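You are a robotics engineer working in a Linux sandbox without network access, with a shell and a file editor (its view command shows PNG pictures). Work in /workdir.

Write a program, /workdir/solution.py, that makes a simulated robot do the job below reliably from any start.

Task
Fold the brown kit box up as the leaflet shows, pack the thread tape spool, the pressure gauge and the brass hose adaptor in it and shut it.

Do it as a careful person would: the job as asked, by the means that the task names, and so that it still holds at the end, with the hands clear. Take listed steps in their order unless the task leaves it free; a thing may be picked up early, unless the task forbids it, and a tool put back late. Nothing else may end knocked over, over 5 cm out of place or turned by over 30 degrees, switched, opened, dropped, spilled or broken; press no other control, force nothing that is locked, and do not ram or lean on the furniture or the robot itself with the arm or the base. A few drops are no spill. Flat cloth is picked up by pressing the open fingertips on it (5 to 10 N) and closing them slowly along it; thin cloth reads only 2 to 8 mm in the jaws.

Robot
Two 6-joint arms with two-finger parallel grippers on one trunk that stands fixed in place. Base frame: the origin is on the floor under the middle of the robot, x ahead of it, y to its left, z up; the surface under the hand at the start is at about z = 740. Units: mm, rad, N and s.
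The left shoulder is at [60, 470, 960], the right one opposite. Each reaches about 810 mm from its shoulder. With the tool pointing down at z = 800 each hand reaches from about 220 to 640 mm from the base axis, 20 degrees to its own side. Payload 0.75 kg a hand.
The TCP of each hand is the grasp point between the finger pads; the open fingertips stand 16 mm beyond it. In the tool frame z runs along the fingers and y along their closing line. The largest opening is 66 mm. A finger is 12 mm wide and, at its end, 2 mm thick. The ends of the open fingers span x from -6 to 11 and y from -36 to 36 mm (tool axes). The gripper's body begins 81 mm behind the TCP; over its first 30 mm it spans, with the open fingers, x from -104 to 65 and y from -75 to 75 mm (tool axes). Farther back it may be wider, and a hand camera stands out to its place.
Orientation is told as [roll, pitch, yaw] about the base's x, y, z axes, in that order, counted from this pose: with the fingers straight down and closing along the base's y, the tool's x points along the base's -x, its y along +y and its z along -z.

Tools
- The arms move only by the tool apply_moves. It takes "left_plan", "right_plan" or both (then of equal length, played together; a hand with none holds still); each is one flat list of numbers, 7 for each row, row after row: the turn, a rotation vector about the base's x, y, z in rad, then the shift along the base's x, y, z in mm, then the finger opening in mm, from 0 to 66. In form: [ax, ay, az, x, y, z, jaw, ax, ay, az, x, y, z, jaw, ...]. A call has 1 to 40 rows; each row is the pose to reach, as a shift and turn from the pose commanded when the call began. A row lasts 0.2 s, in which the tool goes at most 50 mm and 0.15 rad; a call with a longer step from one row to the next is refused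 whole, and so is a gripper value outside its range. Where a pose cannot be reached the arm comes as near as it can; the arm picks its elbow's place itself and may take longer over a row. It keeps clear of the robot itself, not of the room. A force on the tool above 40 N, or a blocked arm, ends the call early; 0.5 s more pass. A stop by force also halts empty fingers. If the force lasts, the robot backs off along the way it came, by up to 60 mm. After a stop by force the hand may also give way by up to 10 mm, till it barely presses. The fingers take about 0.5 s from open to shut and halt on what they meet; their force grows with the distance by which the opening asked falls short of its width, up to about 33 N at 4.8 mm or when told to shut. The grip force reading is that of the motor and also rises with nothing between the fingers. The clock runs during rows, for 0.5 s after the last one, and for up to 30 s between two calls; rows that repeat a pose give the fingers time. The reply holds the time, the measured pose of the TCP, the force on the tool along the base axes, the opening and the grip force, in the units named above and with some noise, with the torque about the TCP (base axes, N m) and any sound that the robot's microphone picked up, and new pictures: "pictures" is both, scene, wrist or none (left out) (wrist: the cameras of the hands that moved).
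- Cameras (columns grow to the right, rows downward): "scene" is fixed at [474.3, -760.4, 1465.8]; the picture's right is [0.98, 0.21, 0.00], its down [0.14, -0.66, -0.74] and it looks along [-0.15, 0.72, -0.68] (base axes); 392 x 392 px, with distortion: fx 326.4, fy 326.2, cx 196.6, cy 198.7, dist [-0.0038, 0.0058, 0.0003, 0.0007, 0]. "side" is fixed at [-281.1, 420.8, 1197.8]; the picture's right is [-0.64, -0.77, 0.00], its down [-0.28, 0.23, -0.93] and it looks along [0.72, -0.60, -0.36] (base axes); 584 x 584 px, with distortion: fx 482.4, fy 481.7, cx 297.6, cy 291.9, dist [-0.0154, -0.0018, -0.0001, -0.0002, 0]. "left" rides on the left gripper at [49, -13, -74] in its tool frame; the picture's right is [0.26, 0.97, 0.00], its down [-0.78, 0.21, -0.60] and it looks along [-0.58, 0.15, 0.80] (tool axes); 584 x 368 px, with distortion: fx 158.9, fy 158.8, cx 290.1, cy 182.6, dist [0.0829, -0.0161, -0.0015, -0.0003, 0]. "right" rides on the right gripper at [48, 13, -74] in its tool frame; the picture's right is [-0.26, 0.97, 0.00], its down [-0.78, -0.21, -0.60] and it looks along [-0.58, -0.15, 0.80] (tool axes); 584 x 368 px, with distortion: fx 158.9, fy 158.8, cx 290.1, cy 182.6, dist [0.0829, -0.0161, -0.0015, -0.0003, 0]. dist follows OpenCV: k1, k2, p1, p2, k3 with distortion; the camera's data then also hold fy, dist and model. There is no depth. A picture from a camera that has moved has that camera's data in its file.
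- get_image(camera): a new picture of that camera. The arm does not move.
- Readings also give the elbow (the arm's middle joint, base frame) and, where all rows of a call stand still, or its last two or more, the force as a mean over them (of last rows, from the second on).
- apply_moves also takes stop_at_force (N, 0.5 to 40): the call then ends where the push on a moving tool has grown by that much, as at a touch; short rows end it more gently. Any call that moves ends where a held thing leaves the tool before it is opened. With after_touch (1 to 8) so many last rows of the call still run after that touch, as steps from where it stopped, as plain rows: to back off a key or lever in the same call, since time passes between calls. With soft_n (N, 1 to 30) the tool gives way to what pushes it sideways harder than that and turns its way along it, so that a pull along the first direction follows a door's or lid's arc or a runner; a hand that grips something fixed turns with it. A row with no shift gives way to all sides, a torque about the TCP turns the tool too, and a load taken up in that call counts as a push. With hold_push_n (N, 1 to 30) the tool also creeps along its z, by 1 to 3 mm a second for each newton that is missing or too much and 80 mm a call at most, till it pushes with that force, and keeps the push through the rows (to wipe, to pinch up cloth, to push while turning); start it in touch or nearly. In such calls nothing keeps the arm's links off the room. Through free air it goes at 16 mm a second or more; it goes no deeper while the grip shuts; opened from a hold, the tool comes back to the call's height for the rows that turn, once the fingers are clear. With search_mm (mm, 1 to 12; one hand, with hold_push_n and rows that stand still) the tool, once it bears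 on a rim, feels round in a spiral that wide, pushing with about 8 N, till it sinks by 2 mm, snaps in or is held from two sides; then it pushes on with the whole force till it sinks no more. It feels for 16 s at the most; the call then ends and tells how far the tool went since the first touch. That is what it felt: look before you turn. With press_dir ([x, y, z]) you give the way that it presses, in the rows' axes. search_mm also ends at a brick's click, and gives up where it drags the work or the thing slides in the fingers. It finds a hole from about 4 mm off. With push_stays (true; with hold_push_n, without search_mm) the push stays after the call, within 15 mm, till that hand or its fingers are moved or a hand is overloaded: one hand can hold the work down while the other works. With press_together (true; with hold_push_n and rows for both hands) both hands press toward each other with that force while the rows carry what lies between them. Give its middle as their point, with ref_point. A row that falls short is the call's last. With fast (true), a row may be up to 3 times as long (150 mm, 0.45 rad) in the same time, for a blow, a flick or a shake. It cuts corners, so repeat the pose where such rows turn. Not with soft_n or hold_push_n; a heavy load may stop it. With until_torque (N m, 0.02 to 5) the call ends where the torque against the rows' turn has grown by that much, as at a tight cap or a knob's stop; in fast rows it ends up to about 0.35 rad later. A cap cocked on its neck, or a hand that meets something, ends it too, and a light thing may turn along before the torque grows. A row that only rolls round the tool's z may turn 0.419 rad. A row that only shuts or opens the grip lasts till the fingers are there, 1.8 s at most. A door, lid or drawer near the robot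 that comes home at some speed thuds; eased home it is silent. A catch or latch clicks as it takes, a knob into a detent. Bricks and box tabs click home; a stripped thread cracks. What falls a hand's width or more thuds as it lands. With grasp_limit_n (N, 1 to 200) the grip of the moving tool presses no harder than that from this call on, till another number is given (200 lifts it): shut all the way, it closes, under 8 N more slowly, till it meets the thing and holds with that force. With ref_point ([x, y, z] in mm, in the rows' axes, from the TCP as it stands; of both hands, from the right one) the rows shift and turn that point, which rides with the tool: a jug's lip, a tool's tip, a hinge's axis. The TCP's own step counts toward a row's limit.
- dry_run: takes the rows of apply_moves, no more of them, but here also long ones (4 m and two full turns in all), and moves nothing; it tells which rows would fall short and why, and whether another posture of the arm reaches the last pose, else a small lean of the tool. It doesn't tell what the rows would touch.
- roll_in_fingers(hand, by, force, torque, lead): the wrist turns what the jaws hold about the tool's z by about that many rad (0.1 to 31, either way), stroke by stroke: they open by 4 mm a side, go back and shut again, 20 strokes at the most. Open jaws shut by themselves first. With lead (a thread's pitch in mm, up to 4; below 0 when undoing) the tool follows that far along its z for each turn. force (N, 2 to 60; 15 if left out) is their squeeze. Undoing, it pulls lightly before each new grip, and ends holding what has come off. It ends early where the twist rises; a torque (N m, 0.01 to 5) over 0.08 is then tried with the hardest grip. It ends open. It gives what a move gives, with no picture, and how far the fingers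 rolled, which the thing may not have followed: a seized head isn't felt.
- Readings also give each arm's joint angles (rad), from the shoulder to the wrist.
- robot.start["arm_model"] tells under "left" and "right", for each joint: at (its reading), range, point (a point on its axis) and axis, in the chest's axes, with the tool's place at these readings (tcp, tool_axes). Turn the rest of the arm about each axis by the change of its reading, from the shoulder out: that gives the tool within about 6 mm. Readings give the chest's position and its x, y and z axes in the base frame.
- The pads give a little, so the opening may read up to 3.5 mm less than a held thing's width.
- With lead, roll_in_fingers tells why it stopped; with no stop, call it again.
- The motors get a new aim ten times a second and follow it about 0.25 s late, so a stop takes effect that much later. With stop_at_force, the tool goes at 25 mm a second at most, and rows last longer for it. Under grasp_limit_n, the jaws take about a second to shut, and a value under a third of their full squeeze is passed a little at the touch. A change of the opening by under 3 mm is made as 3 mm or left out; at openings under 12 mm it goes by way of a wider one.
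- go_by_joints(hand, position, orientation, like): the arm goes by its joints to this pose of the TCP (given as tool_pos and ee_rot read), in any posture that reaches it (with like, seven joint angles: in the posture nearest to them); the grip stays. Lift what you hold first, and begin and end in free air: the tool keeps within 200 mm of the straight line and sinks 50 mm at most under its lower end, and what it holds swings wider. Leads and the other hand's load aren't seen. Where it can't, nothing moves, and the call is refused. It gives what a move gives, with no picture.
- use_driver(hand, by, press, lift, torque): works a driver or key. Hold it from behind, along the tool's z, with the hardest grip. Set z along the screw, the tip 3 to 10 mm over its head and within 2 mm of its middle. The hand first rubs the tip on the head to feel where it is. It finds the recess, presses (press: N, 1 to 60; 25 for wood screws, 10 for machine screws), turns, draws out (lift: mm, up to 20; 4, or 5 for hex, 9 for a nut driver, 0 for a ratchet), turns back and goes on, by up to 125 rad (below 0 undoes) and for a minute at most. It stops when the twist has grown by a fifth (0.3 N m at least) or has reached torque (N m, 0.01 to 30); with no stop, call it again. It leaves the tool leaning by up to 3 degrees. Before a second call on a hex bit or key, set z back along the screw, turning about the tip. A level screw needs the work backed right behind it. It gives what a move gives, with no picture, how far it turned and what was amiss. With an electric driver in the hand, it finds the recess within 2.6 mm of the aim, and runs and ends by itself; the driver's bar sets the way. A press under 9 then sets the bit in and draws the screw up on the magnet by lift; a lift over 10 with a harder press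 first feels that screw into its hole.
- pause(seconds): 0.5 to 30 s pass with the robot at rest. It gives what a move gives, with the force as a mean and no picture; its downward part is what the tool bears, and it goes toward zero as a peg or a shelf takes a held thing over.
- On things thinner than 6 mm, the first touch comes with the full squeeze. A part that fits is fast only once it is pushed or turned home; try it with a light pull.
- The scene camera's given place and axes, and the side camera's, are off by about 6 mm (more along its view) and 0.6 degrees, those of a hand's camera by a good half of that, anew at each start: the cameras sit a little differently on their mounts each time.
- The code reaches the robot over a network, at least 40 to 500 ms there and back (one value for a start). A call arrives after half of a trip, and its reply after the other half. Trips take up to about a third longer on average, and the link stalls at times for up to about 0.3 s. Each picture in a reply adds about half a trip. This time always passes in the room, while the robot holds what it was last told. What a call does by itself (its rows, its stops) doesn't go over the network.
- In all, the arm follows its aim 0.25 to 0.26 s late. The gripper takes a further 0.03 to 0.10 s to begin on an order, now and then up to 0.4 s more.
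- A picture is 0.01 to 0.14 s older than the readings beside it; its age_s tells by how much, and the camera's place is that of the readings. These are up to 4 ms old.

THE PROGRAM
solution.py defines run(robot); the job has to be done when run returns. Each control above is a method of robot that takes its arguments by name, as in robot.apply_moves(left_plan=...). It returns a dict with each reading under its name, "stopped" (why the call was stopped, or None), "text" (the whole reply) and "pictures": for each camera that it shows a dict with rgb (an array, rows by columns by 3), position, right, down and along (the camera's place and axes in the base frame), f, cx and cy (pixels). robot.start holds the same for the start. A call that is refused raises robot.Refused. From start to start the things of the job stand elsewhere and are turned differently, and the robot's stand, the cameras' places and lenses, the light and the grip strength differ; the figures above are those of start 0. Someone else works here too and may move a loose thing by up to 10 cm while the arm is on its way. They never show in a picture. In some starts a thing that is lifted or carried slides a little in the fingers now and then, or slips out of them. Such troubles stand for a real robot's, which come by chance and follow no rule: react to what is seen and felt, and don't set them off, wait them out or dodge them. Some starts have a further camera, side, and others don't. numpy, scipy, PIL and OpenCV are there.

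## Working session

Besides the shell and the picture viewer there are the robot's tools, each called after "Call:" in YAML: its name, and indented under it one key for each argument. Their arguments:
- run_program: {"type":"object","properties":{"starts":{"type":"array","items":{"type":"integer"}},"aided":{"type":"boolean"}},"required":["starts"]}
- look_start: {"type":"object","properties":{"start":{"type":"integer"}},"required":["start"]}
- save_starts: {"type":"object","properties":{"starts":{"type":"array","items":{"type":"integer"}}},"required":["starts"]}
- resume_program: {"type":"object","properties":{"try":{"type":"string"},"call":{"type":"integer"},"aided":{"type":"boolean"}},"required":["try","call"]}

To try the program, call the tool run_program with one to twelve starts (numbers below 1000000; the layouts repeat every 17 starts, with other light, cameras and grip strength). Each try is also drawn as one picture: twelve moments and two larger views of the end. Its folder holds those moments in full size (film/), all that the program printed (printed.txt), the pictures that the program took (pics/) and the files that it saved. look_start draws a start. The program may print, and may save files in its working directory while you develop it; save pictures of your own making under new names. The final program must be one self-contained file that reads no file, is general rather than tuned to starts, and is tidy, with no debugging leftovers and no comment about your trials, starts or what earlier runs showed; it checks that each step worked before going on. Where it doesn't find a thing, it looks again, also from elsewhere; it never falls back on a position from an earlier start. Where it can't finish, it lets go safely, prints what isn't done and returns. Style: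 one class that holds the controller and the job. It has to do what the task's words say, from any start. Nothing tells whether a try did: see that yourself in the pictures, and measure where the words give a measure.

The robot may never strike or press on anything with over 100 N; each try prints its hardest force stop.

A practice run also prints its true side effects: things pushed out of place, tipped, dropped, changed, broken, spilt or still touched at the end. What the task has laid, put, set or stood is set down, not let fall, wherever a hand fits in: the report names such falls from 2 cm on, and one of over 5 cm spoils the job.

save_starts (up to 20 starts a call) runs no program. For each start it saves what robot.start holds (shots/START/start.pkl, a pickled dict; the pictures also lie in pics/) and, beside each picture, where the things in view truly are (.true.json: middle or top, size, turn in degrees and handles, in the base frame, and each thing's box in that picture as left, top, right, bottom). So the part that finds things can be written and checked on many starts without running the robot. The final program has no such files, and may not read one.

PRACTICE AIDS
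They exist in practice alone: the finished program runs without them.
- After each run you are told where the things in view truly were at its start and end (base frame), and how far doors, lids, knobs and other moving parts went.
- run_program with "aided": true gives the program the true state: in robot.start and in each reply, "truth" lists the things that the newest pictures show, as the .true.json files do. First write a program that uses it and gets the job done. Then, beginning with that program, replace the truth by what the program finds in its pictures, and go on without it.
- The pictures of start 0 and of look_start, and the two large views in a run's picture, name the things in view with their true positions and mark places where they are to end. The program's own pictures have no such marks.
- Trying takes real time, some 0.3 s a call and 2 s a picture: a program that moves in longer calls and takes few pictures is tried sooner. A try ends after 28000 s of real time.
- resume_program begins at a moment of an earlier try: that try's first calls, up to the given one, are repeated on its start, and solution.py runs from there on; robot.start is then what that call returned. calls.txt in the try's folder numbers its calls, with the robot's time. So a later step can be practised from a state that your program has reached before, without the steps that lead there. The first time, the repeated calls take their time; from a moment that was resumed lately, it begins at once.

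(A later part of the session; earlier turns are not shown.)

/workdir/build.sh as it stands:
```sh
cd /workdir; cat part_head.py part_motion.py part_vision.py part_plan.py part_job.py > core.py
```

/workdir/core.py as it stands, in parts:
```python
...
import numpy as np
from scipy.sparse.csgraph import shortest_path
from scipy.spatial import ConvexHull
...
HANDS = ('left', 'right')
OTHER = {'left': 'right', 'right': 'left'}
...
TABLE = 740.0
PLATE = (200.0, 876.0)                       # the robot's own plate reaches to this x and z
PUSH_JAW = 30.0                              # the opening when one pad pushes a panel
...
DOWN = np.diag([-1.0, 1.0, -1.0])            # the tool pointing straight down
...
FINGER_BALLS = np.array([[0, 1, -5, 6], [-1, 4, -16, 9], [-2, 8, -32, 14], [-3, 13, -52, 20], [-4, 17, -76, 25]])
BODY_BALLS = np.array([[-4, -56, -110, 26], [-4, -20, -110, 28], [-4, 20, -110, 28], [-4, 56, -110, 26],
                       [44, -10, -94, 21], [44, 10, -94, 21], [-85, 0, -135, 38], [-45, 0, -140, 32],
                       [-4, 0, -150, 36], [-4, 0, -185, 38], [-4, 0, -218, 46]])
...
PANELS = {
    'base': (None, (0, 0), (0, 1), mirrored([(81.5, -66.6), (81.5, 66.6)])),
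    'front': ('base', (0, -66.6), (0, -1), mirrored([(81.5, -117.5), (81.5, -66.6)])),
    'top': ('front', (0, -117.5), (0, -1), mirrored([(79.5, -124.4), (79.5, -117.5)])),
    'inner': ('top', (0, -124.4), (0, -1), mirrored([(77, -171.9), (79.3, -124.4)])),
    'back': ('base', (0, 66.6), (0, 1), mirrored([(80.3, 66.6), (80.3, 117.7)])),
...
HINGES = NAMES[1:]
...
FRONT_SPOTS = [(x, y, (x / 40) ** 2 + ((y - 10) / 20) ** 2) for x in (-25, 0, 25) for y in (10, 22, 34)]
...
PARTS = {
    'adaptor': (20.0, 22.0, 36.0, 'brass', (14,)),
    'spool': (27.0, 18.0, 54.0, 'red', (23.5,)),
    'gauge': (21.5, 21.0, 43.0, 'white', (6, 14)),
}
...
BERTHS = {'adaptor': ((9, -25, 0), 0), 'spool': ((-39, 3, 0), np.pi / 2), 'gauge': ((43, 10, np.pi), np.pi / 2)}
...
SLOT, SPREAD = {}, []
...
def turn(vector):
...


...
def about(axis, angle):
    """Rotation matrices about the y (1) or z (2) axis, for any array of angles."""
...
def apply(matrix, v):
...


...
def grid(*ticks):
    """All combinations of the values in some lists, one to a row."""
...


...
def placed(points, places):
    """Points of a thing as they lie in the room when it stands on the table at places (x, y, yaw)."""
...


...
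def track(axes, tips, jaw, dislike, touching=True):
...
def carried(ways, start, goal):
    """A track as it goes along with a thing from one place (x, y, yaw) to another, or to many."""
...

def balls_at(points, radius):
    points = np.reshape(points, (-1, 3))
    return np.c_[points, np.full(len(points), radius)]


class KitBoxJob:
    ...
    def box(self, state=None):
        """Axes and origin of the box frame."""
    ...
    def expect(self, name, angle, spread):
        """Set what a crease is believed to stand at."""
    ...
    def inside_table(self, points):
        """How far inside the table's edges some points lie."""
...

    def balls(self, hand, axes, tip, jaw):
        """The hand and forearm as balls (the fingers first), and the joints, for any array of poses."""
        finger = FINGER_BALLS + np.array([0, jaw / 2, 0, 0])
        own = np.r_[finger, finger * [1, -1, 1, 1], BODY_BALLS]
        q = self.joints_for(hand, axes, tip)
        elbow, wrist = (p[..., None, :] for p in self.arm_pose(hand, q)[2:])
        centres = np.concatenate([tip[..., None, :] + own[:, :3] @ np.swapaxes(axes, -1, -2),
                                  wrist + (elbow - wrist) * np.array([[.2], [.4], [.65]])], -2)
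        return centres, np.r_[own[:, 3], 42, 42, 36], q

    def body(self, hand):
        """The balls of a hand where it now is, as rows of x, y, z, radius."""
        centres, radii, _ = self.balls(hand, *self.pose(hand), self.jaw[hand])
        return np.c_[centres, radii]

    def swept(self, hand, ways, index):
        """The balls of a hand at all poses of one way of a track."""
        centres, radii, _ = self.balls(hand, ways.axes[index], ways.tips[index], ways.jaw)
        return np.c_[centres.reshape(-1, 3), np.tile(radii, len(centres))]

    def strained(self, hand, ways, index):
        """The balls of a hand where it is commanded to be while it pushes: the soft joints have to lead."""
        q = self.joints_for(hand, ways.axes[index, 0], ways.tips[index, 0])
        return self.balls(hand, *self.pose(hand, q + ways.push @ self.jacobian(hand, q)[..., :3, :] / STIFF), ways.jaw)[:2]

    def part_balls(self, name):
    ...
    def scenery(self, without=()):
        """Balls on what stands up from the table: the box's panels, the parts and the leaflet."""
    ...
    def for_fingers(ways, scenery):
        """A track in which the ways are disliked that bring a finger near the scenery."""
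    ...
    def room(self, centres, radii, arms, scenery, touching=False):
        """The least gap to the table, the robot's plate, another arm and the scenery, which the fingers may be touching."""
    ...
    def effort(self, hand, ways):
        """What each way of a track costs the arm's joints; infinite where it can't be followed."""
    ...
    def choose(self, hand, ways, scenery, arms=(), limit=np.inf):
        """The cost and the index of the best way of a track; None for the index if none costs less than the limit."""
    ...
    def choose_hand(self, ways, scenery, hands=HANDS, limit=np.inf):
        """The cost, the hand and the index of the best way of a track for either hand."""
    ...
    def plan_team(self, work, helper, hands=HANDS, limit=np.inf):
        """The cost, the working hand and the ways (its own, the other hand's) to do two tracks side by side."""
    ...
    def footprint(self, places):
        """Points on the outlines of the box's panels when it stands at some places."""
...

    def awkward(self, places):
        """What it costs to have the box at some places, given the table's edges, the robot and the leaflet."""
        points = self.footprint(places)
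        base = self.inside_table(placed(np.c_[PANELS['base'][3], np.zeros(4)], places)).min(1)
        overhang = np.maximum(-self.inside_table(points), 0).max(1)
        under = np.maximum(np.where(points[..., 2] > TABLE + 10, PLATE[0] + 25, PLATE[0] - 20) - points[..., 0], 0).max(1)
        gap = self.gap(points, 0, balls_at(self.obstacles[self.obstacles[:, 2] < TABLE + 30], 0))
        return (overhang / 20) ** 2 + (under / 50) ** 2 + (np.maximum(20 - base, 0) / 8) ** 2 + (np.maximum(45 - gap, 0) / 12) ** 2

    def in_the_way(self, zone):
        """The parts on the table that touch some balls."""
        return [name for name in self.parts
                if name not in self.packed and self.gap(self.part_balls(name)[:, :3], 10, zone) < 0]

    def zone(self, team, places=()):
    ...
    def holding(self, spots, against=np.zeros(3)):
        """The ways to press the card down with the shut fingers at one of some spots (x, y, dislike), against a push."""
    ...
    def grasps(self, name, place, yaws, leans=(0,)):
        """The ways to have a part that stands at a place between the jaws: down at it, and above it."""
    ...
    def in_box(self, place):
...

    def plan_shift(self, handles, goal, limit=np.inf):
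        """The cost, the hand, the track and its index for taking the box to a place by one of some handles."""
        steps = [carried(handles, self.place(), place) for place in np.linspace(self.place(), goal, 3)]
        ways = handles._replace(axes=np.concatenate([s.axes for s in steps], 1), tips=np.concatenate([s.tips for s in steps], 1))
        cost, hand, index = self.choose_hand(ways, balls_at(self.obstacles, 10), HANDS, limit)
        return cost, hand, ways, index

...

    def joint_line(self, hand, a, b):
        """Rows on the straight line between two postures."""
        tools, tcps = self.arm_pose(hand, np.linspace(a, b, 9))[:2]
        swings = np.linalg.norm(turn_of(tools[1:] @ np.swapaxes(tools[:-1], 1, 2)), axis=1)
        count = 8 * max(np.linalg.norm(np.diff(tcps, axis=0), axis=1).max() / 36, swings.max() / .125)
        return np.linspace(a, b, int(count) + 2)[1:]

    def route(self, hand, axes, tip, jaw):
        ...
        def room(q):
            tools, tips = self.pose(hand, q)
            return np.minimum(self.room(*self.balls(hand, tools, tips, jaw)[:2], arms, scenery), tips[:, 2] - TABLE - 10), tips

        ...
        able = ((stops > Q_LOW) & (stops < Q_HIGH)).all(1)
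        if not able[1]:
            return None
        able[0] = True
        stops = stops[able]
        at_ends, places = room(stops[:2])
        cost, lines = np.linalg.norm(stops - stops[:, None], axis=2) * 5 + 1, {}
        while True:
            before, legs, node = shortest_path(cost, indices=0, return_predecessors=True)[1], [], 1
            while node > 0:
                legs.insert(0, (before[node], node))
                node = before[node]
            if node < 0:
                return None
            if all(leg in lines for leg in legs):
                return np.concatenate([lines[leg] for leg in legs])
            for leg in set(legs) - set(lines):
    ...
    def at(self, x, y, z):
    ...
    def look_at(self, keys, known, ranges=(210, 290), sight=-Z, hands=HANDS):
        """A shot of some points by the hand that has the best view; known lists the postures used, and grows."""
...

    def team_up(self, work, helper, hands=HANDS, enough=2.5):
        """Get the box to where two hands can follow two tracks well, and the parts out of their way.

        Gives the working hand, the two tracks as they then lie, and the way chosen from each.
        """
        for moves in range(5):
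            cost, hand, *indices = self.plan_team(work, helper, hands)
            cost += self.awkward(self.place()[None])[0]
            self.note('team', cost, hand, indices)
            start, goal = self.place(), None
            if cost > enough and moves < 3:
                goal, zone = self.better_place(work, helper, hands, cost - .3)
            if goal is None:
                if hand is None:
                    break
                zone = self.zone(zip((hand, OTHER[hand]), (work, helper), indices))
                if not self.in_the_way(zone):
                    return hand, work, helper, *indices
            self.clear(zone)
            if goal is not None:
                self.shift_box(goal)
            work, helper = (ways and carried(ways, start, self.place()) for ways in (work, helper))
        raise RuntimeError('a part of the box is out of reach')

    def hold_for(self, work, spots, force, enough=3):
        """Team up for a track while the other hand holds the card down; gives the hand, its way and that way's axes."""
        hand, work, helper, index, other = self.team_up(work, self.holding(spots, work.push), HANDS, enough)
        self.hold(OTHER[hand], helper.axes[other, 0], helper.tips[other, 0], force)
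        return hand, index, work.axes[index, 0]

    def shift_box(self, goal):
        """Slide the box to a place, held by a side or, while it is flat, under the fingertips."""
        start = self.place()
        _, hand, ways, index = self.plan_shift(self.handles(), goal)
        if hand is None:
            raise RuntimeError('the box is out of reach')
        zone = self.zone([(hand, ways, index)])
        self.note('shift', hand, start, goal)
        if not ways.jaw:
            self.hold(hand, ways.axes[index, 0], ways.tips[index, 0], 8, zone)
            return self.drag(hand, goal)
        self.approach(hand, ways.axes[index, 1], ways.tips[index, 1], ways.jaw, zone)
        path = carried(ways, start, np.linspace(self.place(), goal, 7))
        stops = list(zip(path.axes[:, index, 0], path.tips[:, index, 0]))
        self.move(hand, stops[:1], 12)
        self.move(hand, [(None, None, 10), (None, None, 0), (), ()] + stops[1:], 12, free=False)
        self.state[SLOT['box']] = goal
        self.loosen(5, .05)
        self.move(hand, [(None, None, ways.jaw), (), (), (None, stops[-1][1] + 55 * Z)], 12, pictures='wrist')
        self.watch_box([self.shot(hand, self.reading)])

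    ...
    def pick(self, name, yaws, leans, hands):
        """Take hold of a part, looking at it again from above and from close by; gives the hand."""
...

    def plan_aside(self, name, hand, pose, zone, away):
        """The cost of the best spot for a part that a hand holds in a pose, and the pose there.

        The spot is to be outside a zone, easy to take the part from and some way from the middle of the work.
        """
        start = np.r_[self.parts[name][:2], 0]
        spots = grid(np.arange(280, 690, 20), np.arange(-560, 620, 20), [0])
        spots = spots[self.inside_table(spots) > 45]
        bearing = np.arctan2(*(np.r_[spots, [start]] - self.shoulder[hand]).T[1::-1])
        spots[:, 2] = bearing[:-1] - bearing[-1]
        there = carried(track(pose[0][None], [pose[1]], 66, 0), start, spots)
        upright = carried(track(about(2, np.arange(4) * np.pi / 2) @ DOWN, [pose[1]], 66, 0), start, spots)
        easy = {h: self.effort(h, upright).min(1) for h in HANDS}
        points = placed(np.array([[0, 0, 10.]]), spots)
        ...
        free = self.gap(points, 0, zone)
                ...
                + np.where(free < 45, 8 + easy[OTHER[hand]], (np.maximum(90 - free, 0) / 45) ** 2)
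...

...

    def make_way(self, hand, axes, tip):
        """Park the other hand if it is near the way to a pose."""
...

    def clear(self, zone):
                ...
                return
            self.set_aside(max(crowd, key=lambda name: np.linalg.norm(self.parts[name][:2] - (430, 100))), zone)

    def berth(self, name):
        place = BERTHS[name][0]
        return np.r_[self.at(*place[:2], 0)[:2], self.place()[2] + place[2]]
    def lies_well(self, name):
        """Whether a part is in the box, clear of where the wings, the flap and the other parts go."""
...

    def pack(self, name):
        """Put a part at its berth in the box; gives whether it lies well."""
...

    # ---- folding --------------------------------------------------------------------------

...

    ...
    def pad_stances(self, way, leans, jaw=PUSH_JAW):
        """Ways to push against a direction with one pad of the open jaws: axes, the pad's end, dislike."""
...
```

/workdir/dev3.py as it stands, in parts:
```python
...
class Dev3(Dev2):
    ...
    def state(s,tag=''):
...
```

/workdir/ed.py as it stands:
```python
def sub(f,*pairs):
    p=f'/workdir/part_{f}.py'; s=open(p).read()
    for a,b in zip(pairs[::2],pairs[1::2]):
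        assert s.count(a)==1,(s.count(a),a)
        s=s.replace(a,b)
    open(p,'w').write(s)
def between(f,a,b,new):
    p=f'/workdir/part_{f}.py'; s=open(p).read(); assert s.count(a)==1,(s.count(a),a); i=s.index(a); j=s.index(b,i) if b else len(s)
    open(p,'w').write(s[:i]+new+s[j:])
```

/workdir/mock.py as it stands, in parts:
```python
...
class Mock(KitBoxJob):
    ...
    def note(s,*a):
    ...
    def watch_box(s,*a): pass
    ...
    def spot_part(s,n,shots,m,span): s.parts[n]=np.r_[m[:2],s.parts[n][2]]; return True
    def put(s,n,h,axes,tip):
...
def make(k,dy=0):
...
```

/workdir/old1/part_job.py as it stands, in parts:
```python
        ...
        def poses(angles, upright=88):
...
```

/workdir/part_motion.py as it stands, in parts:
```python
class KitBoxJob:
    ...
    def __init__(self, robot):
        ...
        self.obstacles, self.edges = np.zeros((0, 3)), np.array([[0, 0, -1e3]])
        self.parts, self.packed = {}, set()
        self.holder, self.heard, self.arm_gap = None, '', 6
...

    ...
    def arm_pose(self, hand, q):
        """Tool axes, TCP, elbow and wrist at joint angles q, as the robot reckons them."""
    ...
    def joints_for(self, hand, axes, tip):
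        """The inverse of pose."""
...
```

View /workdir/v/a.png

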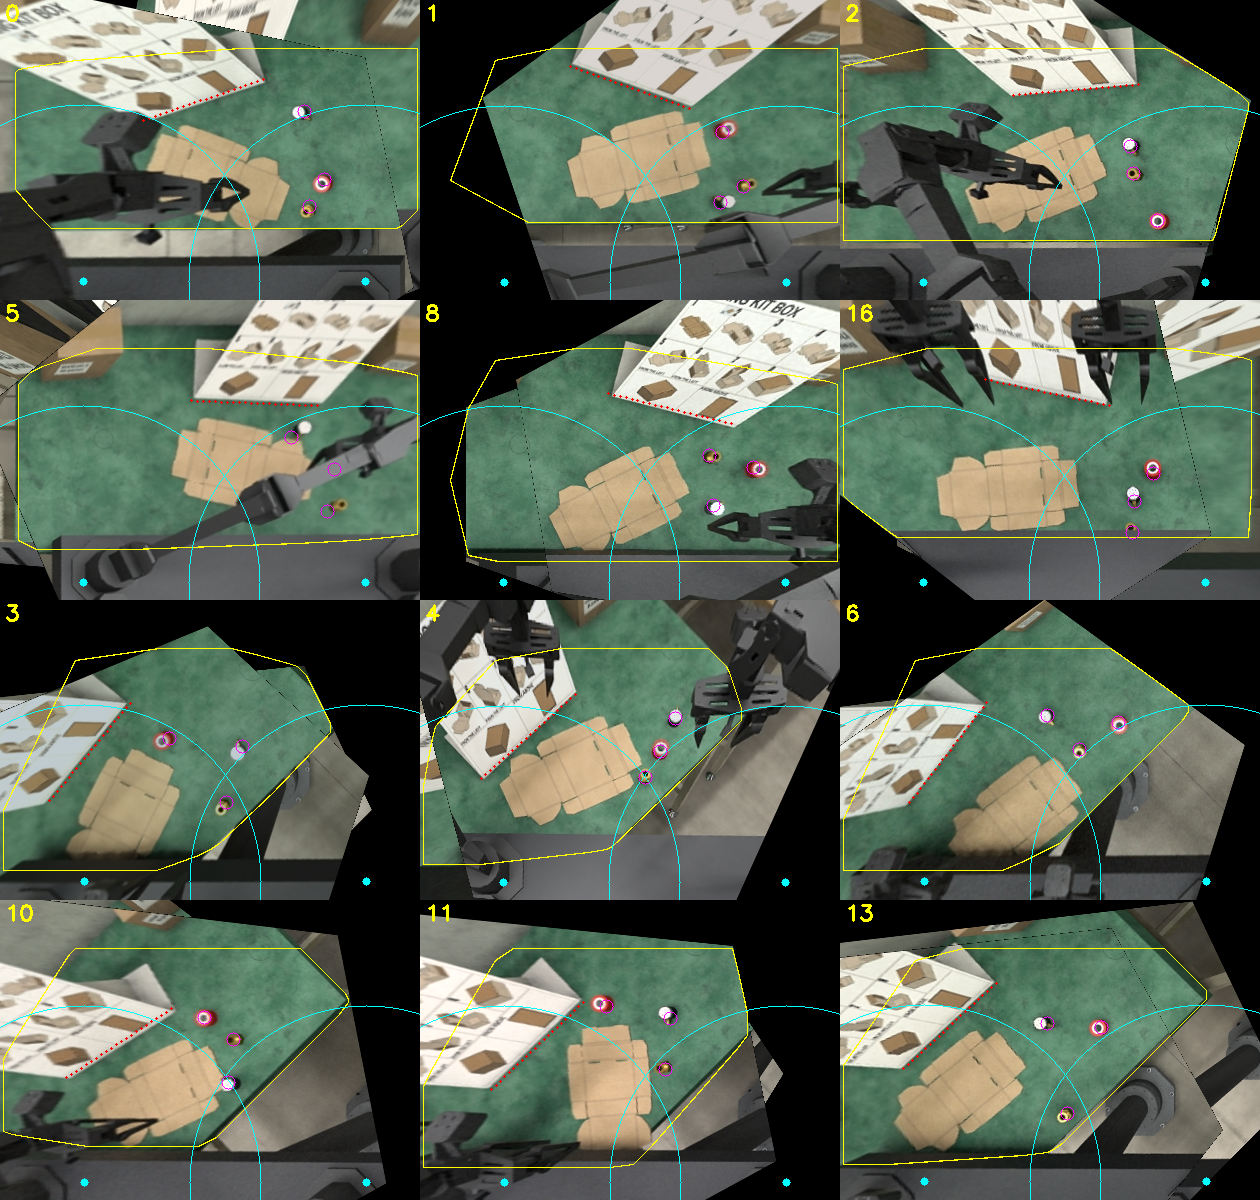

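```bash
cd /workdir; cat > e2.py <<'E'
from ed import *
sub('head','from scipy.sparse.csgraph import shortest_path','from scipy.sparse import coo_matrix\nfrom scipy.sparse.csgraph import dijkstra',
"def balls_at(points, radius):",'''def hand_balls(axes, tip, jaw):
    """The centres and radii of balls that fill a gripper, the fingers first, for any array of poses."""
    finger = FINGER_BALLS + np.array([0, jaw / 2, 0, 0])
    own = np.r_[finger, finger * [1, -1, 1, 1], BODY_BALLS]
    return tip[..., None, :] + own[:, :3] @ np.swapaxes(axes, -1, -2), own[:, 3]


def balls_at(points, radius):''')
sub('motion',"self.parts, self.packed = {}, set()","self.parts, self.packed, self.stuck, self.packers = {}, set(), set(), []")
between('plan','    def balls(','    def body(','''    def balls(self, hand, axes, tip, jaw):
        """The centres and radii of balls that fill hand and forearm, for any array of poses."""
        centres, radii = hand_balls(axes, tip, jaw)
        elbow, wrist = (p[..., None, :] for p in self.arm_pose(hand, self.joints_for(hand, axes, tip))[2:])
        return np.concatenate([centres, wrist + (elbow - wrist) * np.array([[.2], [.4], [.65]])], -2), np.r_[radii, 42, 42, 36]

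''')
between('plan','    def awkward(','    def in_the_way(','''    def awkward(self, places):
        """What it costs to have the box at some places, given the table's edges, the robot and the leaflet."""
        points = self.footprint(places)
        base = self.inside_table(placed(np.c_[PANELS['base'][3], np.zeros(4)], places)).min(1)
        overhang = np.maximum(-self.inside_table(points), 0).max(1)
        under = np.maximum(np.where(points[..., 2] > TABLE + 10, PLATE[0] + 25, PLATE[0] - 50) - points[..., 0], 0).max(1)
        gap = self.gap(points, 0, balls_at(self.obstacles[self.obstacles[:, 2] < TABLE + 30], 0))
        return (overhang / 50) ** 2 + (under / 30) ** 2 + (np.maximum(20 - base, 0) / 12) ** 2 + (np.maximum(45 - gap, 0) / 12) ** 2

    def bother(self, name):
        """What it costs to have a part in the way."""
        return 0 if name in self.packed else 30 if name in self.stuck else 1

''')
between('plan','    def plan_shift(','    def joint_line(','''    def plan_shift(self, handles, start, goal, limit=np.inf):
        """The cost, the hand, the track and its index for taking the box from place to place by one of its handles."""
        steps = [carried(handles, self.place(), place) for place in np.linspace(start, goal, 3)]
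        ways = handles._replace(axes=np.concatenate([s.axes for s in steps], 1), tips=np.concatenate([s.tips for s in steps], 1))
        cost, hand, index = self.choose_hand(ways, balls_at(self.obstacles, 10), HANDS, limit)
        return cost, hand, ways, index

    def box_map(self, handles):
        """A grid of places for the box, what it costs to get to and to be at each, and the place before it on the way."""
        start = self.place()
        ticks = [s + 31 * np.arange(min(0, (low - s) // 31), max(0, (high - s) // 31) + 1)
                 for s, low, high in zip(start, (335, -240), (585, 320))]
        ticks.append(start[2] + np.arange(24 if handles.jaw else 1) * np.pi / 12)
        places, shape = grid(*ticks), [len(t) for t in ticks]
        awkward, points = self.awkward(places), self.footprint(places)
        few = self.some_ways(handles, 40)
        grip = np.min([self.effort(hand, carried(few, start, places)).min(1) for hand in HANDS], 0)
        crowd = sum(self.bother(name) * (self.gap(points, 22, balls_at(np.r_[place[:2], TABLE], PARTS[name][0])) < 0)
                    for name, place in self.parts.items())
        toll = 1 + 2 * awkward + np.minimum(grip, 50) / 4 + crowd
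        cells, links = grid(*map(range, shape)).astype(int), []
        for step in grid(*[(-1, 0, 1)] * 3).astype(int):
            near = np.flatnonzero(((cells + step >= 0) & (cells + step < shape))[:, :2].all(1))
            far = np.ravel_multi_index((cells[near] + step).T, shape, 'wrap')
            links.append((np.linalg.norm(step * [.1, .1, .15]) * (toll[near] + toll[far]) / 2, near, far))
        lengths, near, far = np.concatenate(links, 1)
        graph = coo_matrix((lengths, (near.astype(int), far.astype(int))), shape=(len(places),) * 2)
        way, before = dijkstra(graph, indices=abs(places - start).sum(1).argmin(), return_predecessors=True)
        return places, way + (way > 0) + awkward, before

    @staticmethod
    def some_ways(ways, count, usable=True):
        """A sample of the ways of a track, at their first pose only."""
        order = np.random.default_rng(0).permutation(np.flatnonzero(np.isfinite(ways.dislike) & usable))[:count]
        return track(ways.axes[order, :1], ways.tips[order, :1], ways.jaw, ways.dislike[order])

    def team_costs(self, work, helper, hands, places):
        """A quick guess at what two tracks side by side cost with the box at each of many places."""
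        def clash(others):
            centres, radii = hand_balls(others.axes[:, 0], others.tips[:, 0], others.jaw)
            gaps = np.array([self.gap(centres[:, 9:], radii[9:], np.c_[c[:, 9:].reshape(-1, 3), np.tile(radii[9:], len(c))])
                             for c in hand_balls(work.axes, work.tips, work.jaw)[0]])
            return np.where(gaps < self.arm_gap + 3, np.inf, (np.maximum(40 - gaps, 0) / 25) ** 2)

        if helper is not None:
            helper = self.some_ways(helper, 1500)
            helper = self.some_ways(helper, 300, np.isfinite(clash(helper)).mean(0) > .2)
            clashes = clash(helper)
        costs = np.full(len(places), np.inf)
        for hand in hands:
            own = self.effort(hand, carried(work, self.place(), places))
            able = own.min(1) < 12
            if helper is not None and able.any():
                other = self.effort(OTHER[hand], carried(helper, self.place(), places[able]))
                own[able] += np.array([(other + row).min(1, initial=np.inf) for row in clashes]).T * .8
            costs[able] = np.minimum(costs[able], own[able].min(1))
        return costs

    def legs(self, handles, path):
        """Split a path of places into straight moves that one hand each can make: (start, goal, hand, track, index)."""
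        out = []
        while len(path) > 1:
            for i in range(len(path) - 1, 0, -1):
                if self.awkward(np.linspace(path[0], path[i], 9)).max() < self.awkward(path[:i + 1]).max() + .5:
                    _, *mover = self.plan_shift(handles, path[0], path[i], 7 if i > 1 else np.inf)
                    if mover[0]:
                        break
            else:
                return []
            out.append((path[0], path[i], *mover))
            path = path[i:]
        return out

    def better_place(self, work, helper, hands, limit):
        """Where the box should go for a step, if that and the way there cost less than a limit.

        Gives the cost, the places to move it to one after the other, and the room that all this needs.
        """
        start, handles = self.place(), self.handles()
        places, cost, before = self.box_map(handles)
        bound = np.full(len(places), np.inf)
        near = (cost < min(limit, 40)) & (before >= 0)
        if near.any():
            bound[near] = cost[near] + self.team_costs(work, helper, hands, places[near])
        best = limit, [], None
        for count, i in enumerate(bound.argsort()):
            if bound[i] >= best[0] or count > (25 if best[1] else 250):
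                break
            there = [ways and carried(ways, start, places[i]) for ways in (work, helper)]
            self.state[SLOT['box']] = places[i]
            total, hand, *indices = self.plan_team(*there, hands, best[0] - cost[i])
            self.state[SLOT['box']] = start
            if hand:
                path = [i]
                while before[path[0]] >= 0:
                    path.insert(0, before[path[0]])
                legs = self.legs(handles, np.c_[places[path, :2], np.unwrap(places[path, 2])])
                if legs:
                    zone = self.zone([*zip((hand, OTHER[hand]), there, indices), *[leg[2:] for leg in legs]],
                                     [np.linspace(*leg[:2], 12) for leg in legs])
                    total += cost[i] + .5 * (len(legs) - 1) + .7 * sum(map(self.bother, self.in_the_way(zone)))
                    if total < best[0]:
                        best = total, [leg[1] for leg in legs], zone
        self.note('place', start, best[:2], count)
        return best

''')
between('job','    def team_up(','    def hold_for(','''    def station(self, work, helper, hands, enough):
        """The cost of a step, where to move the box for it, the room needed, and the team for where the box now is."""
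        cost, hand, *indices = self.plan_team(work, helper, hands)
        zone = self.zone(zip((hand, OTHER[hand]), (work, helper), indices)) if hand else np.zeros((0, 4))
        cost += self.awkward(self.place()[None])[0] + .7 * sum(map(self.bother, self.in_the_way(zone)))
        self.note('team', cost, hand, indices)
        better = self.better_place(work, helper, hands, cost - .3) if cost > enough else None
        return (*(better if better and better[1] else (cost, [], zone)), hand, indices)

    def team_up(self, work, helper, hands=HANDS, enough=2.5):
        """Get the box to where two hands can follow two tracks well, and the parts out of their way.

        Gives the working hand, the two tracks as they then lie, and the way chosen from each.
        """
        for _ in range(6):
            start = self.place()
            cost, goals, zone, hand, indices = self.station(work, helper, hands, enough)
            if not np.isfinite(cost):
                break
            if not (goals or self.in_the_way(zone)):
                return hand, work, helper, *indices
            self.clear(zone)
            for goal in goals:
                self.shift_box(goal)
            enough = max(enough, cost)
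            work, helper = (ways and carried(ways, start, self.place()) for ways in (work, helper))
        raise RuntimeError('a part of the box is out of reach')

''')
sub('job',"self.plan_shift(self.handles(), goal)","self.plan_shift(self.handles(), start, goal)")
between('job','    def plan_aside(','    def make_way(','''    def plan_aside(self, name, hand, pose, zone, taker):
        """The cost of the best spot outside a zone for a part that a hand holds in a pose, and the pose there.

        The spot is to be easy for the hand that is to take the part next, or else far from the middle of the work.
        """
        start = np.r_[self.parts[name][:2], 0]
        spots = grid(np.arange(260, 730, 20), np.arange(-560, 660, 20), [0])
        spots = spots[self.inside_table(spots) > 42]
        bearing = np.arctan2(*(np.r_[spots, [start]] - self.shoulder[hand]).T[1::-1])
        spots[:, 2] = bearing[:-1] - bearing[-1]
        there = carried(track(pose[0][None], [pose[1]], 66, 0), start, spots)
        upright = carried(track(about(2, np.arange(4) * np.pi / 2) @ DOWN, [pose[1]], 66, 0), start, spots)
        ease = {h: np.minimum(self.effort(h, upright).min(1), 5) + np.maximum(
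            np.linalg.norm((spots - self.shoulder[h])[:, :2], axis=1) - 540, 0) / 40 for h in HANDS}
        points = placed(np.array([[0, 0, 10.]]), spots)
        solid = self.gap(points, 0, np.r_[self.scenery([name]), balls_at(self.footprint(self.place()), 0),
                                          balls_at(self.obstacles * [1, 1, 0] + TABLE * Z, 45)])
        free, middle = self.gap(points, 0, zone), np.linalg.norm(spots[:, :2] - (430, 50), axis=1)
        cost = (self.effort(hand, there)[:, 0] + (np.maximum(85 - solid, 0) / 20) ** 2
                + (2 * ease[taker] if taker else np.minimum(*ease.values()) / 2 + np.maximum(430 - middle, 0) / 50)
                + np.where(free < 42, 12 + ease[OTHER[hand]], (np.maximum(90 - free, 0) / 45) ** 2)
                + np.linalg.norm((spots - start)[:, :2], axis=1) / 500 + (np.maximum(90 - self.inside_table(spots), 0) / 45) ** 2)
        ways = track(there.axes[:, 0, 0], there.tips[:, 0], 66, np.where(solid > 45, cost, np.inf))
        cost, index = self.choose(hand, ways, self.scenery(PARTS))
        return cost, index is not None and (ways.axes[index, 0], ways.tips[index, 0])

    def set_aside(self, name, zone, taker=None):
        """Move a part out of a zone, to where it can be taken up again."""
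        yaws = np.radians([yaw for yaw in range(0, 360, 15) if name != 'gauge' or 45 <= yaw % 180 <= 135])
        options = []
        for hand in HANDS:
            for lean in ((-10, 0, 10), (-20, 20), (-30, 30), (-50, -40, 40, 50)):
                ways = self.for_fingers(self.grasps(name, np.nan_to_num(self.parts[name]), yaws, lean), self.scenery([name]))
                cost, index = self.choose(hand, ways, self.scenery(PARTS))
                if index is not None:
                    options.append((cost + self.plan_aside(name, hand, (ways.axes[index, 0], ways.tips[index, 0]), zone, taker)[0], hand, lean))
        cost, hand, leans = min(options, default=(np.inf, None, None))
        self.stuck.add(name)
        if not np.isfinite(cost):
            raise RuntimeError(f'there is no place for the {name}')
        self.pick(name, yaws, leans, [hand])
        self.stuck.remove(name)
        held = self.pose(hand, self.aim[hand])
        pose = self.plan_aside(name, hand, held, zone, taker)[1] or held
        self.note('aside', name, hand, cost, self.parts[name], pose[1])
        self.make_way(hand, *pose)
        self.put(name, hand, *pose)

''')
sub('job',"""            self.set_aside(max(crowd, key=lambda name: np.linalg.norm(self.parts[name][:2] - (430, 100))), zone)
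""","""            self.set_aside(max(crowd, key=lambda name: np.linalg.norm(self.parts[name][:2] - (430, 100))), zone)
        self.stuck.update(crowd)
        raise RuntimeError('the parts are in the way')
""")
between('job','    def pack(','    # ---- folding','''    def takes(self, name, yaws):
        return self.for_fingers(self.grasps(name, np.nan_to_num(self.parts[name]), yaws), self.scenery([name]))

    def choose_packer(self):
        """Rank the hands by how well they get at the parts and into the box, and bring the box to the first."""
        tips = np.array([np.r_[self.berth(name)[:2], TABLE + 7] for name in PARTS])
        ways = track(self.box()[0] @ about(2, np.arange(4) * np.pi / 2) @ DOWN, tips, 60, 0)
        costs = {hand: self.station(ways, None, [hand], 1)[0]
                 + sum(min(self.choose(hand, self.takes(name, np.arange(12) * np.pi / 6), self.scenery(PARTS))[0], 4) for name in PARTS)
                 for hand in HANDS}
        self.packers = sorted(HANDS, key=costs.get)
        self.note('packers', costs)
        self.team_up(ways, None, self.packers[:1], 1.5)

    def pack(self, name):
        """Put a part at its berth in the box; gives whether it lies well."""
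        flips = BERTHS[name][1] - BERTHS[name][0][2] + np.array([0, np.pi])
        yaws = flips if name == 'gauge' else np.radians(range(0, 360, 15))
        if not self.packers:
            self.choose_packer()
        hand = self.packers[0]
        self.packers.reverse()
        if np.isnan(self.parts[name][2]):
            self.spot_part(name, [self.look_at(self.part_balls(name)[:, :3], [])], self.parts[name], (100, 100))
        self.team_up(self.grasps(name, self.berth(name), flips), None, [hand], 4)
        for _ in range(4):
            berths, efforts = self.grasps(name, self.berth(name), flips), self.effort(hand, self.takes(name, yaws))
            cost, index = self.choose(hand, berths._replace(dislike=efforts if name == 'gauge' else np.full(2, efforts.min())), self.scenery(PARTS))
            if cost < 8 or index is not None and self.in_box(self.parts[name]):
                break
            self.set_aside(name, balls_at(self.footprint(self.place()), 20), hand)
        if index is None:
            raise RuntimeError(f'the {name} is out of reach')
        self.watch_box([self.look_at(self.footprint(self.place())[:20], [], hands=[hand])])
        self.pick(name, yaws[index:index + 1] if name == 'gauge' else yaws, (0,), [hand])
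        berths = self.grasps(name, self.berth(name), flips)
        self.make_way(hand, berths.axes[index, 0], berths.tips[index, 0])
        self.packers.reverse()
        self.put(name, hand, berths.axes[index, 0], berths.tips[index, 0])
        if self.lies_well(name):
            self.packed.add(name)
        return name in self.packed

''')
import re
for f in('plan','job'):
    s=open(f'part_{f}.py').read()
    s=s.replace('centres, radii, _ = self.balls(','centres, radii = self.balls(').replace('ways.jaw)[:2]','ways.jaw)').replace('*self.balls(hand, tools, tips, jaw)[:2]','*self.balls(hand, tools, tips, jaw)').replace('shortest_path(cost','dijkstra(cost')
    open(f'part_{f}.py','w').write(s)
E
python3 e2.py && sh build.sh && cat > mk.sh <<'E'
cd /workdir; (OMP_NUM_THREADS=1 timeout 570 python3 mock.py "$1" > m1.txt 2>&1 & OMP_NUM_THREADS=1 timeout 570 python3 mock.py "$2" > m2.txt 2>&1; wait; cat m1.txt m2.txt | cut -c1-700)
E
sh mk.sh "[3,4,6,7,8]" "[10,11,13,16]"
```

```text
While trying to lock the front wall: a part of the box is out of reach.
3 45s sim 358s  [ga r 582,-280] [ad r 520,-200] [sp l 361,-81] >l(415,117,63) side-:1.1 >l(445,88,78) side+:1.8 fe+:1.1 >l(445,88,48) be+:0.8 be-:0.8 >l(414,57,48) fe-:1.0 FAILED 
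4 73s sim 851s  [ad r 601,-259] >l(414,164,25) side-:3.1 [sp r 541,-180] >l(512,107,85) side+:2.3 >l(481,138,85) fe+:1.0 >l(388,107,40) be+:0.6 fe-:1.3 >l(450,107,40) be-:0.9 [sp r 641,-200] [ga r 322,42] [ga l 320,640] >l(450,169,175) >l(450,107,205) front wall:7.6 >l(357,107,235) wing+:1.3 wing-:3.6 >l(357,262,190) flap:3.6 [ad r 381,82] adaptor:0.2 [sp r 381,81] spool:0.2 gauge:0.1 >l(388,169,190) lid:0.6
While trying to lock the front wall: a part of the box is out of reach.
6 50s sim 355s  >l(348,131,38) side+:1.8 >l(374,131,38) side-:2.4 be+:0.8 fe-:2.7 >l(436,193,83) >l(436,162,98) fe+:0.8 [ga l 402,-101] [ad r 602,-299] >l(436,131,53) be-:1.1 FAILED 
7 73s sim 654s  side+:0.9 >l(380,149,199) side-:1.3 fe-:0.5 be+:2.9 >l(380,149,154) fe+:0.6 be-:1.5 >l(411,118,214) front wall:6.3 >l(318,87,244) wing+:1.0 wing-:2.8 >l(380,211,199) flap:3.8 >l(349,-37,199) adaptor:0.2 spool:0.2 gauge:0.1 lid:1.3
8 100s sim 666s  side+:1.3 >l(449,73,26) side-:1.3 be+:0.9 be-:1.7 fe-:1.9 >l(356,11,-19) fe+:0.5 [ga r 540,-420] >l(387,11,-34) front wall:4.7 >l(325,-51,-64) wing-:1.3 wing+:3.0 flap:5.9 adaptor:0.2 spool:0.2 gauge:0.0 >r(356,-113,-19) lid:0.5
10 82s sim 796s  side+:2.8 [ga r 600,-280] >l(372,134,41) side-:2.3 be+:1.2 fe-:3.3 fe+:4.5 [ad r 563,-180] >l(434,72,41) be-:0.6 [ad r 662,-341] >l(434,-21,56) front wall:7.9 wing+:2.2 >r(465,-21,41) >r(465,-52,41) wing-:6.0 >r(465,-52,26) flap:3.9 [sp l 361,339] >r(434,-21,-19) >r(434,-52,-49) [ad r 522,-200] adaptor:0.0 [sp l 279,39] spool:0.4 gauge:0.1 >r(496,-83,11) lid:0.4
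While trying to lock the front wall: a part of the box is out of reach.
11 50s sim 303s  side+:2.5 [ad r 580,-280] >l(425,54,80) side-:1.9 fe+:1.2 >l(394,85,35) be+:0.6 fe-:1.1 >l(425,85,35) be-:0.9 FAILED 
While trying to lock the front wall: a part of the box is out of reach.
13 55s sim 329s  >l(392,183,40) side-:3.7 [ga l 420,-103] >l(423,124,70) side+:3.6 fe+:2.1 >l(392,124,40) be+:0.7 fe-:3.1 >l(423,124,40) be-:1.0 FAILED 
While trying to pack the adaptor: the adaptor is out of reach.
16 95s sim 565s  >l(399,98,5) side+:1.3 >l(456,41,5) side-:1.2 >l(394,-21,-10) fe+:0.5 >r(363,10,5) be+:0.6 >l(425,10,35) fe-:0.8 be-:0.7 [sp r 440,-480] [ga r 560,-440] >r(425,-114,-25) front wall:6.9 >r(363,-238,-25) wing-:1.9 wing+:2.6 flap:4.2 FAILED 
```

```bash
cd /workdir; cat > t7.py <<'E'
import mock,sys
from core import *
np.set_printoptions(precision=1,suppress=True,linewidth=200)
d=mock.make(2); d.obstacles=np.zeros((0,3)); d.edges=np.array([[0,0,-1e3]]); d.parts={}
for n in HINGES:
    if 'side' in n or 'ear' in n: d.expect(n,90,1)
d.state[SLOT['box']]=420,0,0
def front(d,spec):
    way=-d.box()[0][:,1]
    tilts=np.array([turn(d.box()[0][:,0]*np.radians(l-33)) for l,_,_ in spec])
    axes,ends,dislike=d.pad_stances(way,(33,))
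    tips=np.array([d.at(0,y,z) for _,y,z in spec])
    return track(tilts@axes[:,None],tips-apply(tilts,ends[:,None]),PUSH_JAW,dislike-1.2)._replace(push=-11*way)
full=[(10,-182,0),(10,-182,50),(33,-186,10),(33,-66,88),(12,-36,30),(45,-95,22),(0,-80,20)]
def show(spec,helper=True):
    w=front(d,spec); h=d.holding(FRONT_SPOTS,w.push) if helper else None
    xs,ys,ws=np.arange(330,580,30),np.arange(-240,240,30),np.radians(np.arange(-90,91,15))
    P=grid(xs,ys,ws); c=d.team_costs(w,h,['right'],P).reshape(len(xs),len(ys),len(ws))
    print(spec,helper)
    for k,a in enumerate(ws):
        m=c[:,:,k]; ok=np.argwhere(m<m.min()+2)
        if np.isfinite(m.min()): i,j=np.unravel_index(m.argmin(),m.shape); print(f' {np.degrees(a):.0f}: {m.min():.1f}@{xs[i]},{ys[j]} x{xs[ok[:,0]].min()}..{xs[ok[:,0]].max()} y{ys[ok[:,1]].min()}..{ys[ok[:,1]].max()} n{np.isfinite(m).sum()}',end=';')
    print()
show(full); show(full,False)
for i in (0,2,3,4,5,6): show([s for k,s in enumerate(full) if k!=i and not(i==0 and k==1)])
E
OMP_NUM_THREADS=1 python3 t7.py
```

```text
[(10, -182, 0), (10, -182, 50), (33, -186, 10), (33, -66, 88), (12, -36, 30), (45, -95, 22), (0, -80, 20)] True
 -90: 1.3@330,60 x330..510 y-180..120 n55; -75: 1.2@330,60 x330..510 y-120..90 n51; -60: 1.2@330,60 x330..480 y-90..90 n33; -45: 1.6@330,60 x330..510 y-180..90 n33; -30: 1.6@480,-60 x330..540 y-180..90 n58; -15: 1.4@360,-90 x330..540 y-210..90 n60; 0: 1.2@390,-120 x330..540 y-210..90 n66; 15: 1.1@360,30 x330..540 y-180..120 n73; 30: 1.1@390,-90 x330..540 y-210..120 n81; 45: 1.2@330,-120 x330..480 y-210..150 n71; 60: 1.4@330,0 x330..390 y-210..60 n45; 75: 1.7@330,-150 x330..360 y-210..-60 n17; 90: 3.4@330,-180 x330..330 y-210..-150 n3;
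[(10, -182, 0), (10, -182, 50), (33, -186, 10), (33, -66, 88), (12, -36, 30), (45, -95, 22), (0, -80, 20)] False
 -90: 0.1@420,-120 x330..570 y-240..120 n95; -75: 0.1@390,-30 x330..570 y-240..90 n80; -60: 0.2@330,60 x330..570 y-240..90 n52; -45: 0.5@540,-240 x330..570 y-240..90 n59; -30: 0.1@570,-240 x330..570 y-240..90 n85; -15: 0.1@480,-240 x330..570 y-240..90 n85; 0: 0.1@390,-240 x330..570 y-240..90 n90; 15: 0.1@330,-240 x330..570 y-240..120 n98; 30: 0.1@330,-240 x330..540 y-240..120 n106; 45: 0.1@330,-240 x330..480 y-240..150 n85; 60: 0.2@330,-240 x330..420 y-240..60 n51; 75: 0.3@330,-240 x330..390 y-240..-90 n20; 90: 1.3@330,-240 x330..330 y-240..-180 n4;
[(33, -186, 10), (33, -66, 88), (12, -36, 30), (45, -95, 22), (0, -80, 20)] True
 -90: 1.3@330,60 x330..510 y-180..120 n55; -75: 1.3@330,60 x330..510 y-120..90 n51; -60: 1.3@330,60 x330..480 y-90..90 n33; -45: 1.6@330,60 x330..510 y-150..90 n33; -30: 1.6@480,-30 x330..540 y-180..90 n58; -15: 1.4@450,0 x330..540 y-210..90 n60; 0: 1.2@390,-120 x330..540 y-210..90 n66; 15: 1.1@360,30 x330..570 y-180..120 n73; 30: 1.1@390,-90 x330..540 y-210..120 n81; 45: 1.3@330,-120 x330..480 y-210..150 n71; 60: 1.5@330,0 x330..390 y-210..60 n45; 75: 1.7@330,-150 x330..360 y-210..-60 n17; 90: 3.5@330,-180 x330..330 y-210..-150 n3;
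[(10, -182, 0), (10, -182, 50), (33, -66, 88), (12, -36, 30), (45, -95, 22), (0, -80, 20)] True
 -90: 1.3@330,60 x330..510 y-180..120 n55; -75: 1.2@330,60 x330..510 y-120..90 n51; -60: 1.2@330,60 x330..480 y-90..90 n33; -45: 1.6@330,90 x330..510 y-150..90 n33; -30: 1.6@480,-60 x330..540 y-180..90 n58; -15: 1.4@360,-90 x330..540 y-210..90 n60; 0: 1.2@390,-120 x330..540 y-210..90 n66; 15: 1.1@360,60 x330..540 y-180..120 n73; 30: 1.1@390,-90 x330..540 y-210..120 n82; 45: 1.2@330,-120 x330..480 y-210..150 n76; 60: 1.4@330,-30 x330..450 y-210..90 n57; 75: 1.5@330,-90 x330..420 y-210..0 n31; 90: 1.7@330,-180 x330..360 y-210..-60 n14;
[(10, -182, 0), (10, -182, 50), (33, -186, 10), (12, -36, 30), (45, -95, 22), (0, -80, 20)] True
 -90: 1.3@330,60 x330..510 y-180..120 n55; -75: 1.2@330,60 x330..510 y-120..90 n51; -60: 1.2@330,60 x330..480 y-90..90 n33; -45: 1.6@330,60 x330..510 y-180..90 n33; -30: 1.6@480,-60 x330..540 y-180..90 n58; -15: 1.4@360,-90 x330..540 y-210..90 n60; 0: 1.2@390,-120 x330..540 y-210..90 n66; 15: 1.1@360,30 x330..540 y-180..120 n73; 30: 1.1@390,-90 x330..540 y-210..120 n81; 45: 1.2@330,-120 x330..480 y-210..150 n71; 60: 1.4@330,0 x330..390 y-210..60 n45; 75: 1.7@330,-150 x330..360 y-210..-60 n17; 90: 3.4@330,-180 x330..330 y-210..-150 n3;
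[(10, -182, 0), (10, -182, 50), (33, -186, 10), (33, -66, 88), (45, -95, 22), (0, -80, 20)] True
 -90: 1.1@360,0 x330..480 y-150..120 n50; -75: 0.9@330,60 x330..480 y-150..90 n46; -60: 0.9@330,60 x330..480 y-90..90 n33; -45: 1.4@330,90 x330..510 y-150..90 n33; -30: 1.4@480,-30 x330..540 y-180..90 n62; -15: 1.3@510,-60 x330..540 y-210..90 n60; 0: 1.1@390,-120 x330..540 y-210..90 n66; 15: 1.0@390,0 x330..540 y-180..120 n73; 30: 1.0@390,-120 x330..540 y-210..120 n80; 45: 1.2@330,60 x330..480 y-210..150 n71; 60: 1.4@330,0 x330..420 y-210..60 n45; 75: 1.7@330,-150 x330..360 y-210..-60 n17; 90: 3.4@330,-180 x330..330 y-210..-150 n3;
[(10, -182, 0), (10, -182, 50), (33, -186, 10), (33, -66, 88), (12, -36, 30), (0, -80, 20)] True
 -90: 1.3@330,60 x330..510 y-180..150 n69; -75: 1.2@330,60 x330..510 y-150..120 n67; -60: 1.2@330,60 x330..510 y-150..120 n67; -45: 1.6@330,60 x330..510 y-180..120 n66; -30: 1.5@420,-90 x330..540 y-210..90 n66; -15: 1.4@330,-120 x330..540 y-210..120 n73; 0: 1.2@390,-120 x330..540 y-210..90 n73; 15: 1.1@360,30 x330..540 y-180..120 n82; 30: 1.1@390,-90 x330..540 y-210..150 n88; 45: 1.2@330,-120 x330..480 y-210..150 n73; 60: 1.4@330,0 x330..390 y-210..60 n45; 75: 1.7@330,-150 x330..360 y-210..-60 n17; 90: 3.4@330,-180 x330..330 y-210..-150 n3;
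[(10, -182, 0), (10, -182, 50), (33, -186, 10), (33, -66, 88), (12, -36, 30), (45, -95, 22)] True
 -90: 1.3@330,60 x330..510 y-180..120 n57; -75: 1.2@330,60 x330..510 y-150..120 n56; -60: 1.2@330,60 x330..480 y-150..120 n47; -45: 1.6@330,60 x330..510 y-180..90 n52; -30: 1.4@450,-30 x330..510 y-210..90 n60; -15: 1.4@330,60 x330..540 y-210..90 n61; 0: 1.2@390,-120 x330..540 y-210..90 n68; 15: 1.0@390,0 x330..540 y-180..120 n78; 30: 1.1@390,-120 x330..540 y-210..150 n85; 45: 1.2@330,60 x330..480 y-210..150 n73; 60: 1.3@330,-60 x330..420 y-210..60 n45; 75: 1.5@330,-150 x330..360 y-210..-30 n17; 90: 3.4@330,-180 x330..330 y-210..-150 n3;
```

```bash
cd /workdir; cat > t8.py <<'E'
exec(open('t7.py').read().split('def show')[0])
def test(place,spec,spots,fing):
    d.state[SLOT['box']]=place[0],place[1],np.radians(place[2])
    w=front(d,spec); h=d.holding(spots,w.push)
    if fing: h=d.for_fingers(h,d.scenery())._replace(touching=True)
    c,hand,i,j=d.plan_team(w,h)
    if hand is None: return 'inf'
    usable=STANCES[STANCES[:,2]%60==0]
    return f'{c:.1f}{hand[0]} a{(i//2)*9-36} {spots[j//len(usable)][:2]} {usable[j%len(usable)].astype(int)}'
wide=[(x,y,(x/60)**2+((y-10)/30)**2) for x in(-45,-22,0,22,45) for y in(10,24,38)]
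for p in((420,60,25),(430,30,40),(400,60,10),(420,0,0),(423,-33,-35),(390,0,25),(390,-60,25)):
    print(p,test(p,full,FRONT_SPOTS,0),'|',test(p,full,FRONT_SPOTS,1),'|',test(p,full,wide,1),'|',test(p,[s for k,s in enumerate(full) if k!=4],wide,1))
E
OMP_NUM_THREADS=1 python3 t8.py
```

```text
(420, 60, 25) inf | inf | inf | inf
(430, 30, 40) inf | inf | inf | inf
(400, 60, 10) inf | inf | inf | inf
(420, 0, 0) inf | inf | inf | inf
(423, -33, -35) 5.2r a-36 (-25, 10) [  0  20 180] | 6.1r a-36 (-25, 10) [  0  20 180] | 5.7r a-36 (-22, 24) [  0  20 180] | 3.4r a-36 (-22, 10) [300  20 120]
(390, 0, 25) inf | inf | inf | inf
(390, -60, 25) inf | 8.8r a0 (25, 34) [300  50 180] | inf | 5.9r a0 (0, 38) [270  30 240]
```

```bash
cd /workdir; cat > t9.py <<'E'
exec(open('t7.py').read().split('def show')[0])
wide=[(x,y,(x/60)**2+((y-10)/30)**2) for x in(-45,-22,0,22,45) for y in(10,24,38)]
usable=STANCES[STANCES[:,2]%60==0]
for place in((420,60,25),(420,0,0),(390,0,25)):
    d.state[SLOT['box']]=place[0],place[1],np.radians(place[2]); sc=d.scenery()
    w=front(d,full); h=d.holding(wide,w.push); h=d.for_fingers(h,sc)._replace(touching=True)
    ew=d.effort('right',w); eh=d.effort('left',h)
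    c,r=d.balls('right',w.axes,w.tips,w.jaw); print(place,'worker',ew,'room',d.room(c,r,(),sc,True).min(1))
    ok=np.flatnonzero(eh<4); print(' helpers',len(ok))
    hc,hr=d.balls('left',h.axes[ok],h.tips[ok],0); sc_,_=d.strained('left',h,ok)
    for i in np.flatnonzero(ew<4):
        g=np.array([d.gap(hc[:,0],hr,np.c_[c[i,k],r]) for k in range(7)]); g2=np.array([d.gap(sc_,hr,np.c_[c[i,k],r]) for k in range(7)]); g3=d.gap(hc[:,1],hr,d.swept('right',w,i))
        j=np.minimum(g,g2).min(0).argmax(); print('  ',i,'best',g[:,j],g2[:,j],round(g3[j]),wide[ok[j]//len(usable)][:2],usable[ok[j]%len(usable)],round(eh[ok[j]],1))
E
OMP_NUM_THREADS=1 python3 t9.py
```

```text
(420, 60, 25) worker [inf inf inf inf inf inf inf inf inf inf inf 2.7 inf 0.5 inf inf inf inf] room [-42.  -42.  -42.  -52.3 -44.5 -45.9  41.3 -42.   46.5  46.5  45.1  41.3  42.3  31.7  37.7  18.2  26.9   5.7]
 helpers 1629
   11 best [ 85.3  96.7 134.5  31.6  -5.6  64.5   3.7] [ 85.5 102.6 130.5  26.9  -0.4  56.2   6.1] -23 (22, 24) [210.  20.   0.] 3.6
   13 best [112.5 109.1 160.1  42.    6.4  94.4  14. ] [108.6 111.  159.7  38.3  -0.   88.    7.4] -5 (0, 24) [270.  30. 300.] 3.6
(420, 0, 0) worker [inf inf inf inf inf 3.4 inf 0.3 inf 0.2 inf inf inf inf inf inf inf inf] room [-42.   26.9  18.2  37.7  31.7  42.3  41.3  45.1  46.5  46.5  45.1  41.3  42.3  31.7  37.7  18.2  26.9   5.7]
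 helpers 933
   5 best [166.4 172.1 194.1  97.6  34.1 113.9  48. ] [165.7 176.5 199.2  93.7  44.2 121.2  55.3] 26 (0, 38) [270.  50.   0.] 3.4
   7 best [165.5 172.1 193.7  97.5  32.2 113.4  45. ] [163.6 175.4 198.7  93.2  41.7 120.6  50. ] 26 (0, 38) [270.  50.   0.] 3.4
   9 best [165.7 172.6 193.8  97.3  32.7 113.5  44.6] [163.2 175.5 199.9  94.5  41.8 122.1  48.6] 26 (0, 38) [270.  50.   0.] 3.4
(390, 0, 25) worker [inf inf inf inf inf inf inf 0.5 inf 0.2 inf 0.3 inf inf inf inf inf inf] room [  5.7  26.9 -42.  -65.   31.7  42.3  41.3  45.1  46.5  46.5  45.1  41.3  42.3  31.7  37.7  18.2  26.9   5.7]
 helpers 1295
   7 best [109.  105.7 157.7  40.5  -2.7  93.4  10.4] [113.4 116.3 164.5  46.7   6.9  93.9  13.8] -6 (0, 24) [270.  30. 240.] 3.7
   9 best [101.4 116.  153.   37.5  -6.7  76.7  -2.6] [114.5 134.1 160.3  52.7   0.5  80.9   8.6] -15 (0, 24) [300.  20.  60.] 2.7
   11 best [ 96.3  98.2 146.8  34.1   0.7  80.6   6. ] [ 97.5 106.2 150.   34.3  -3.3  76.2   3. ] -10 (-22, 24) [240.  30. 300.] 0.9
```

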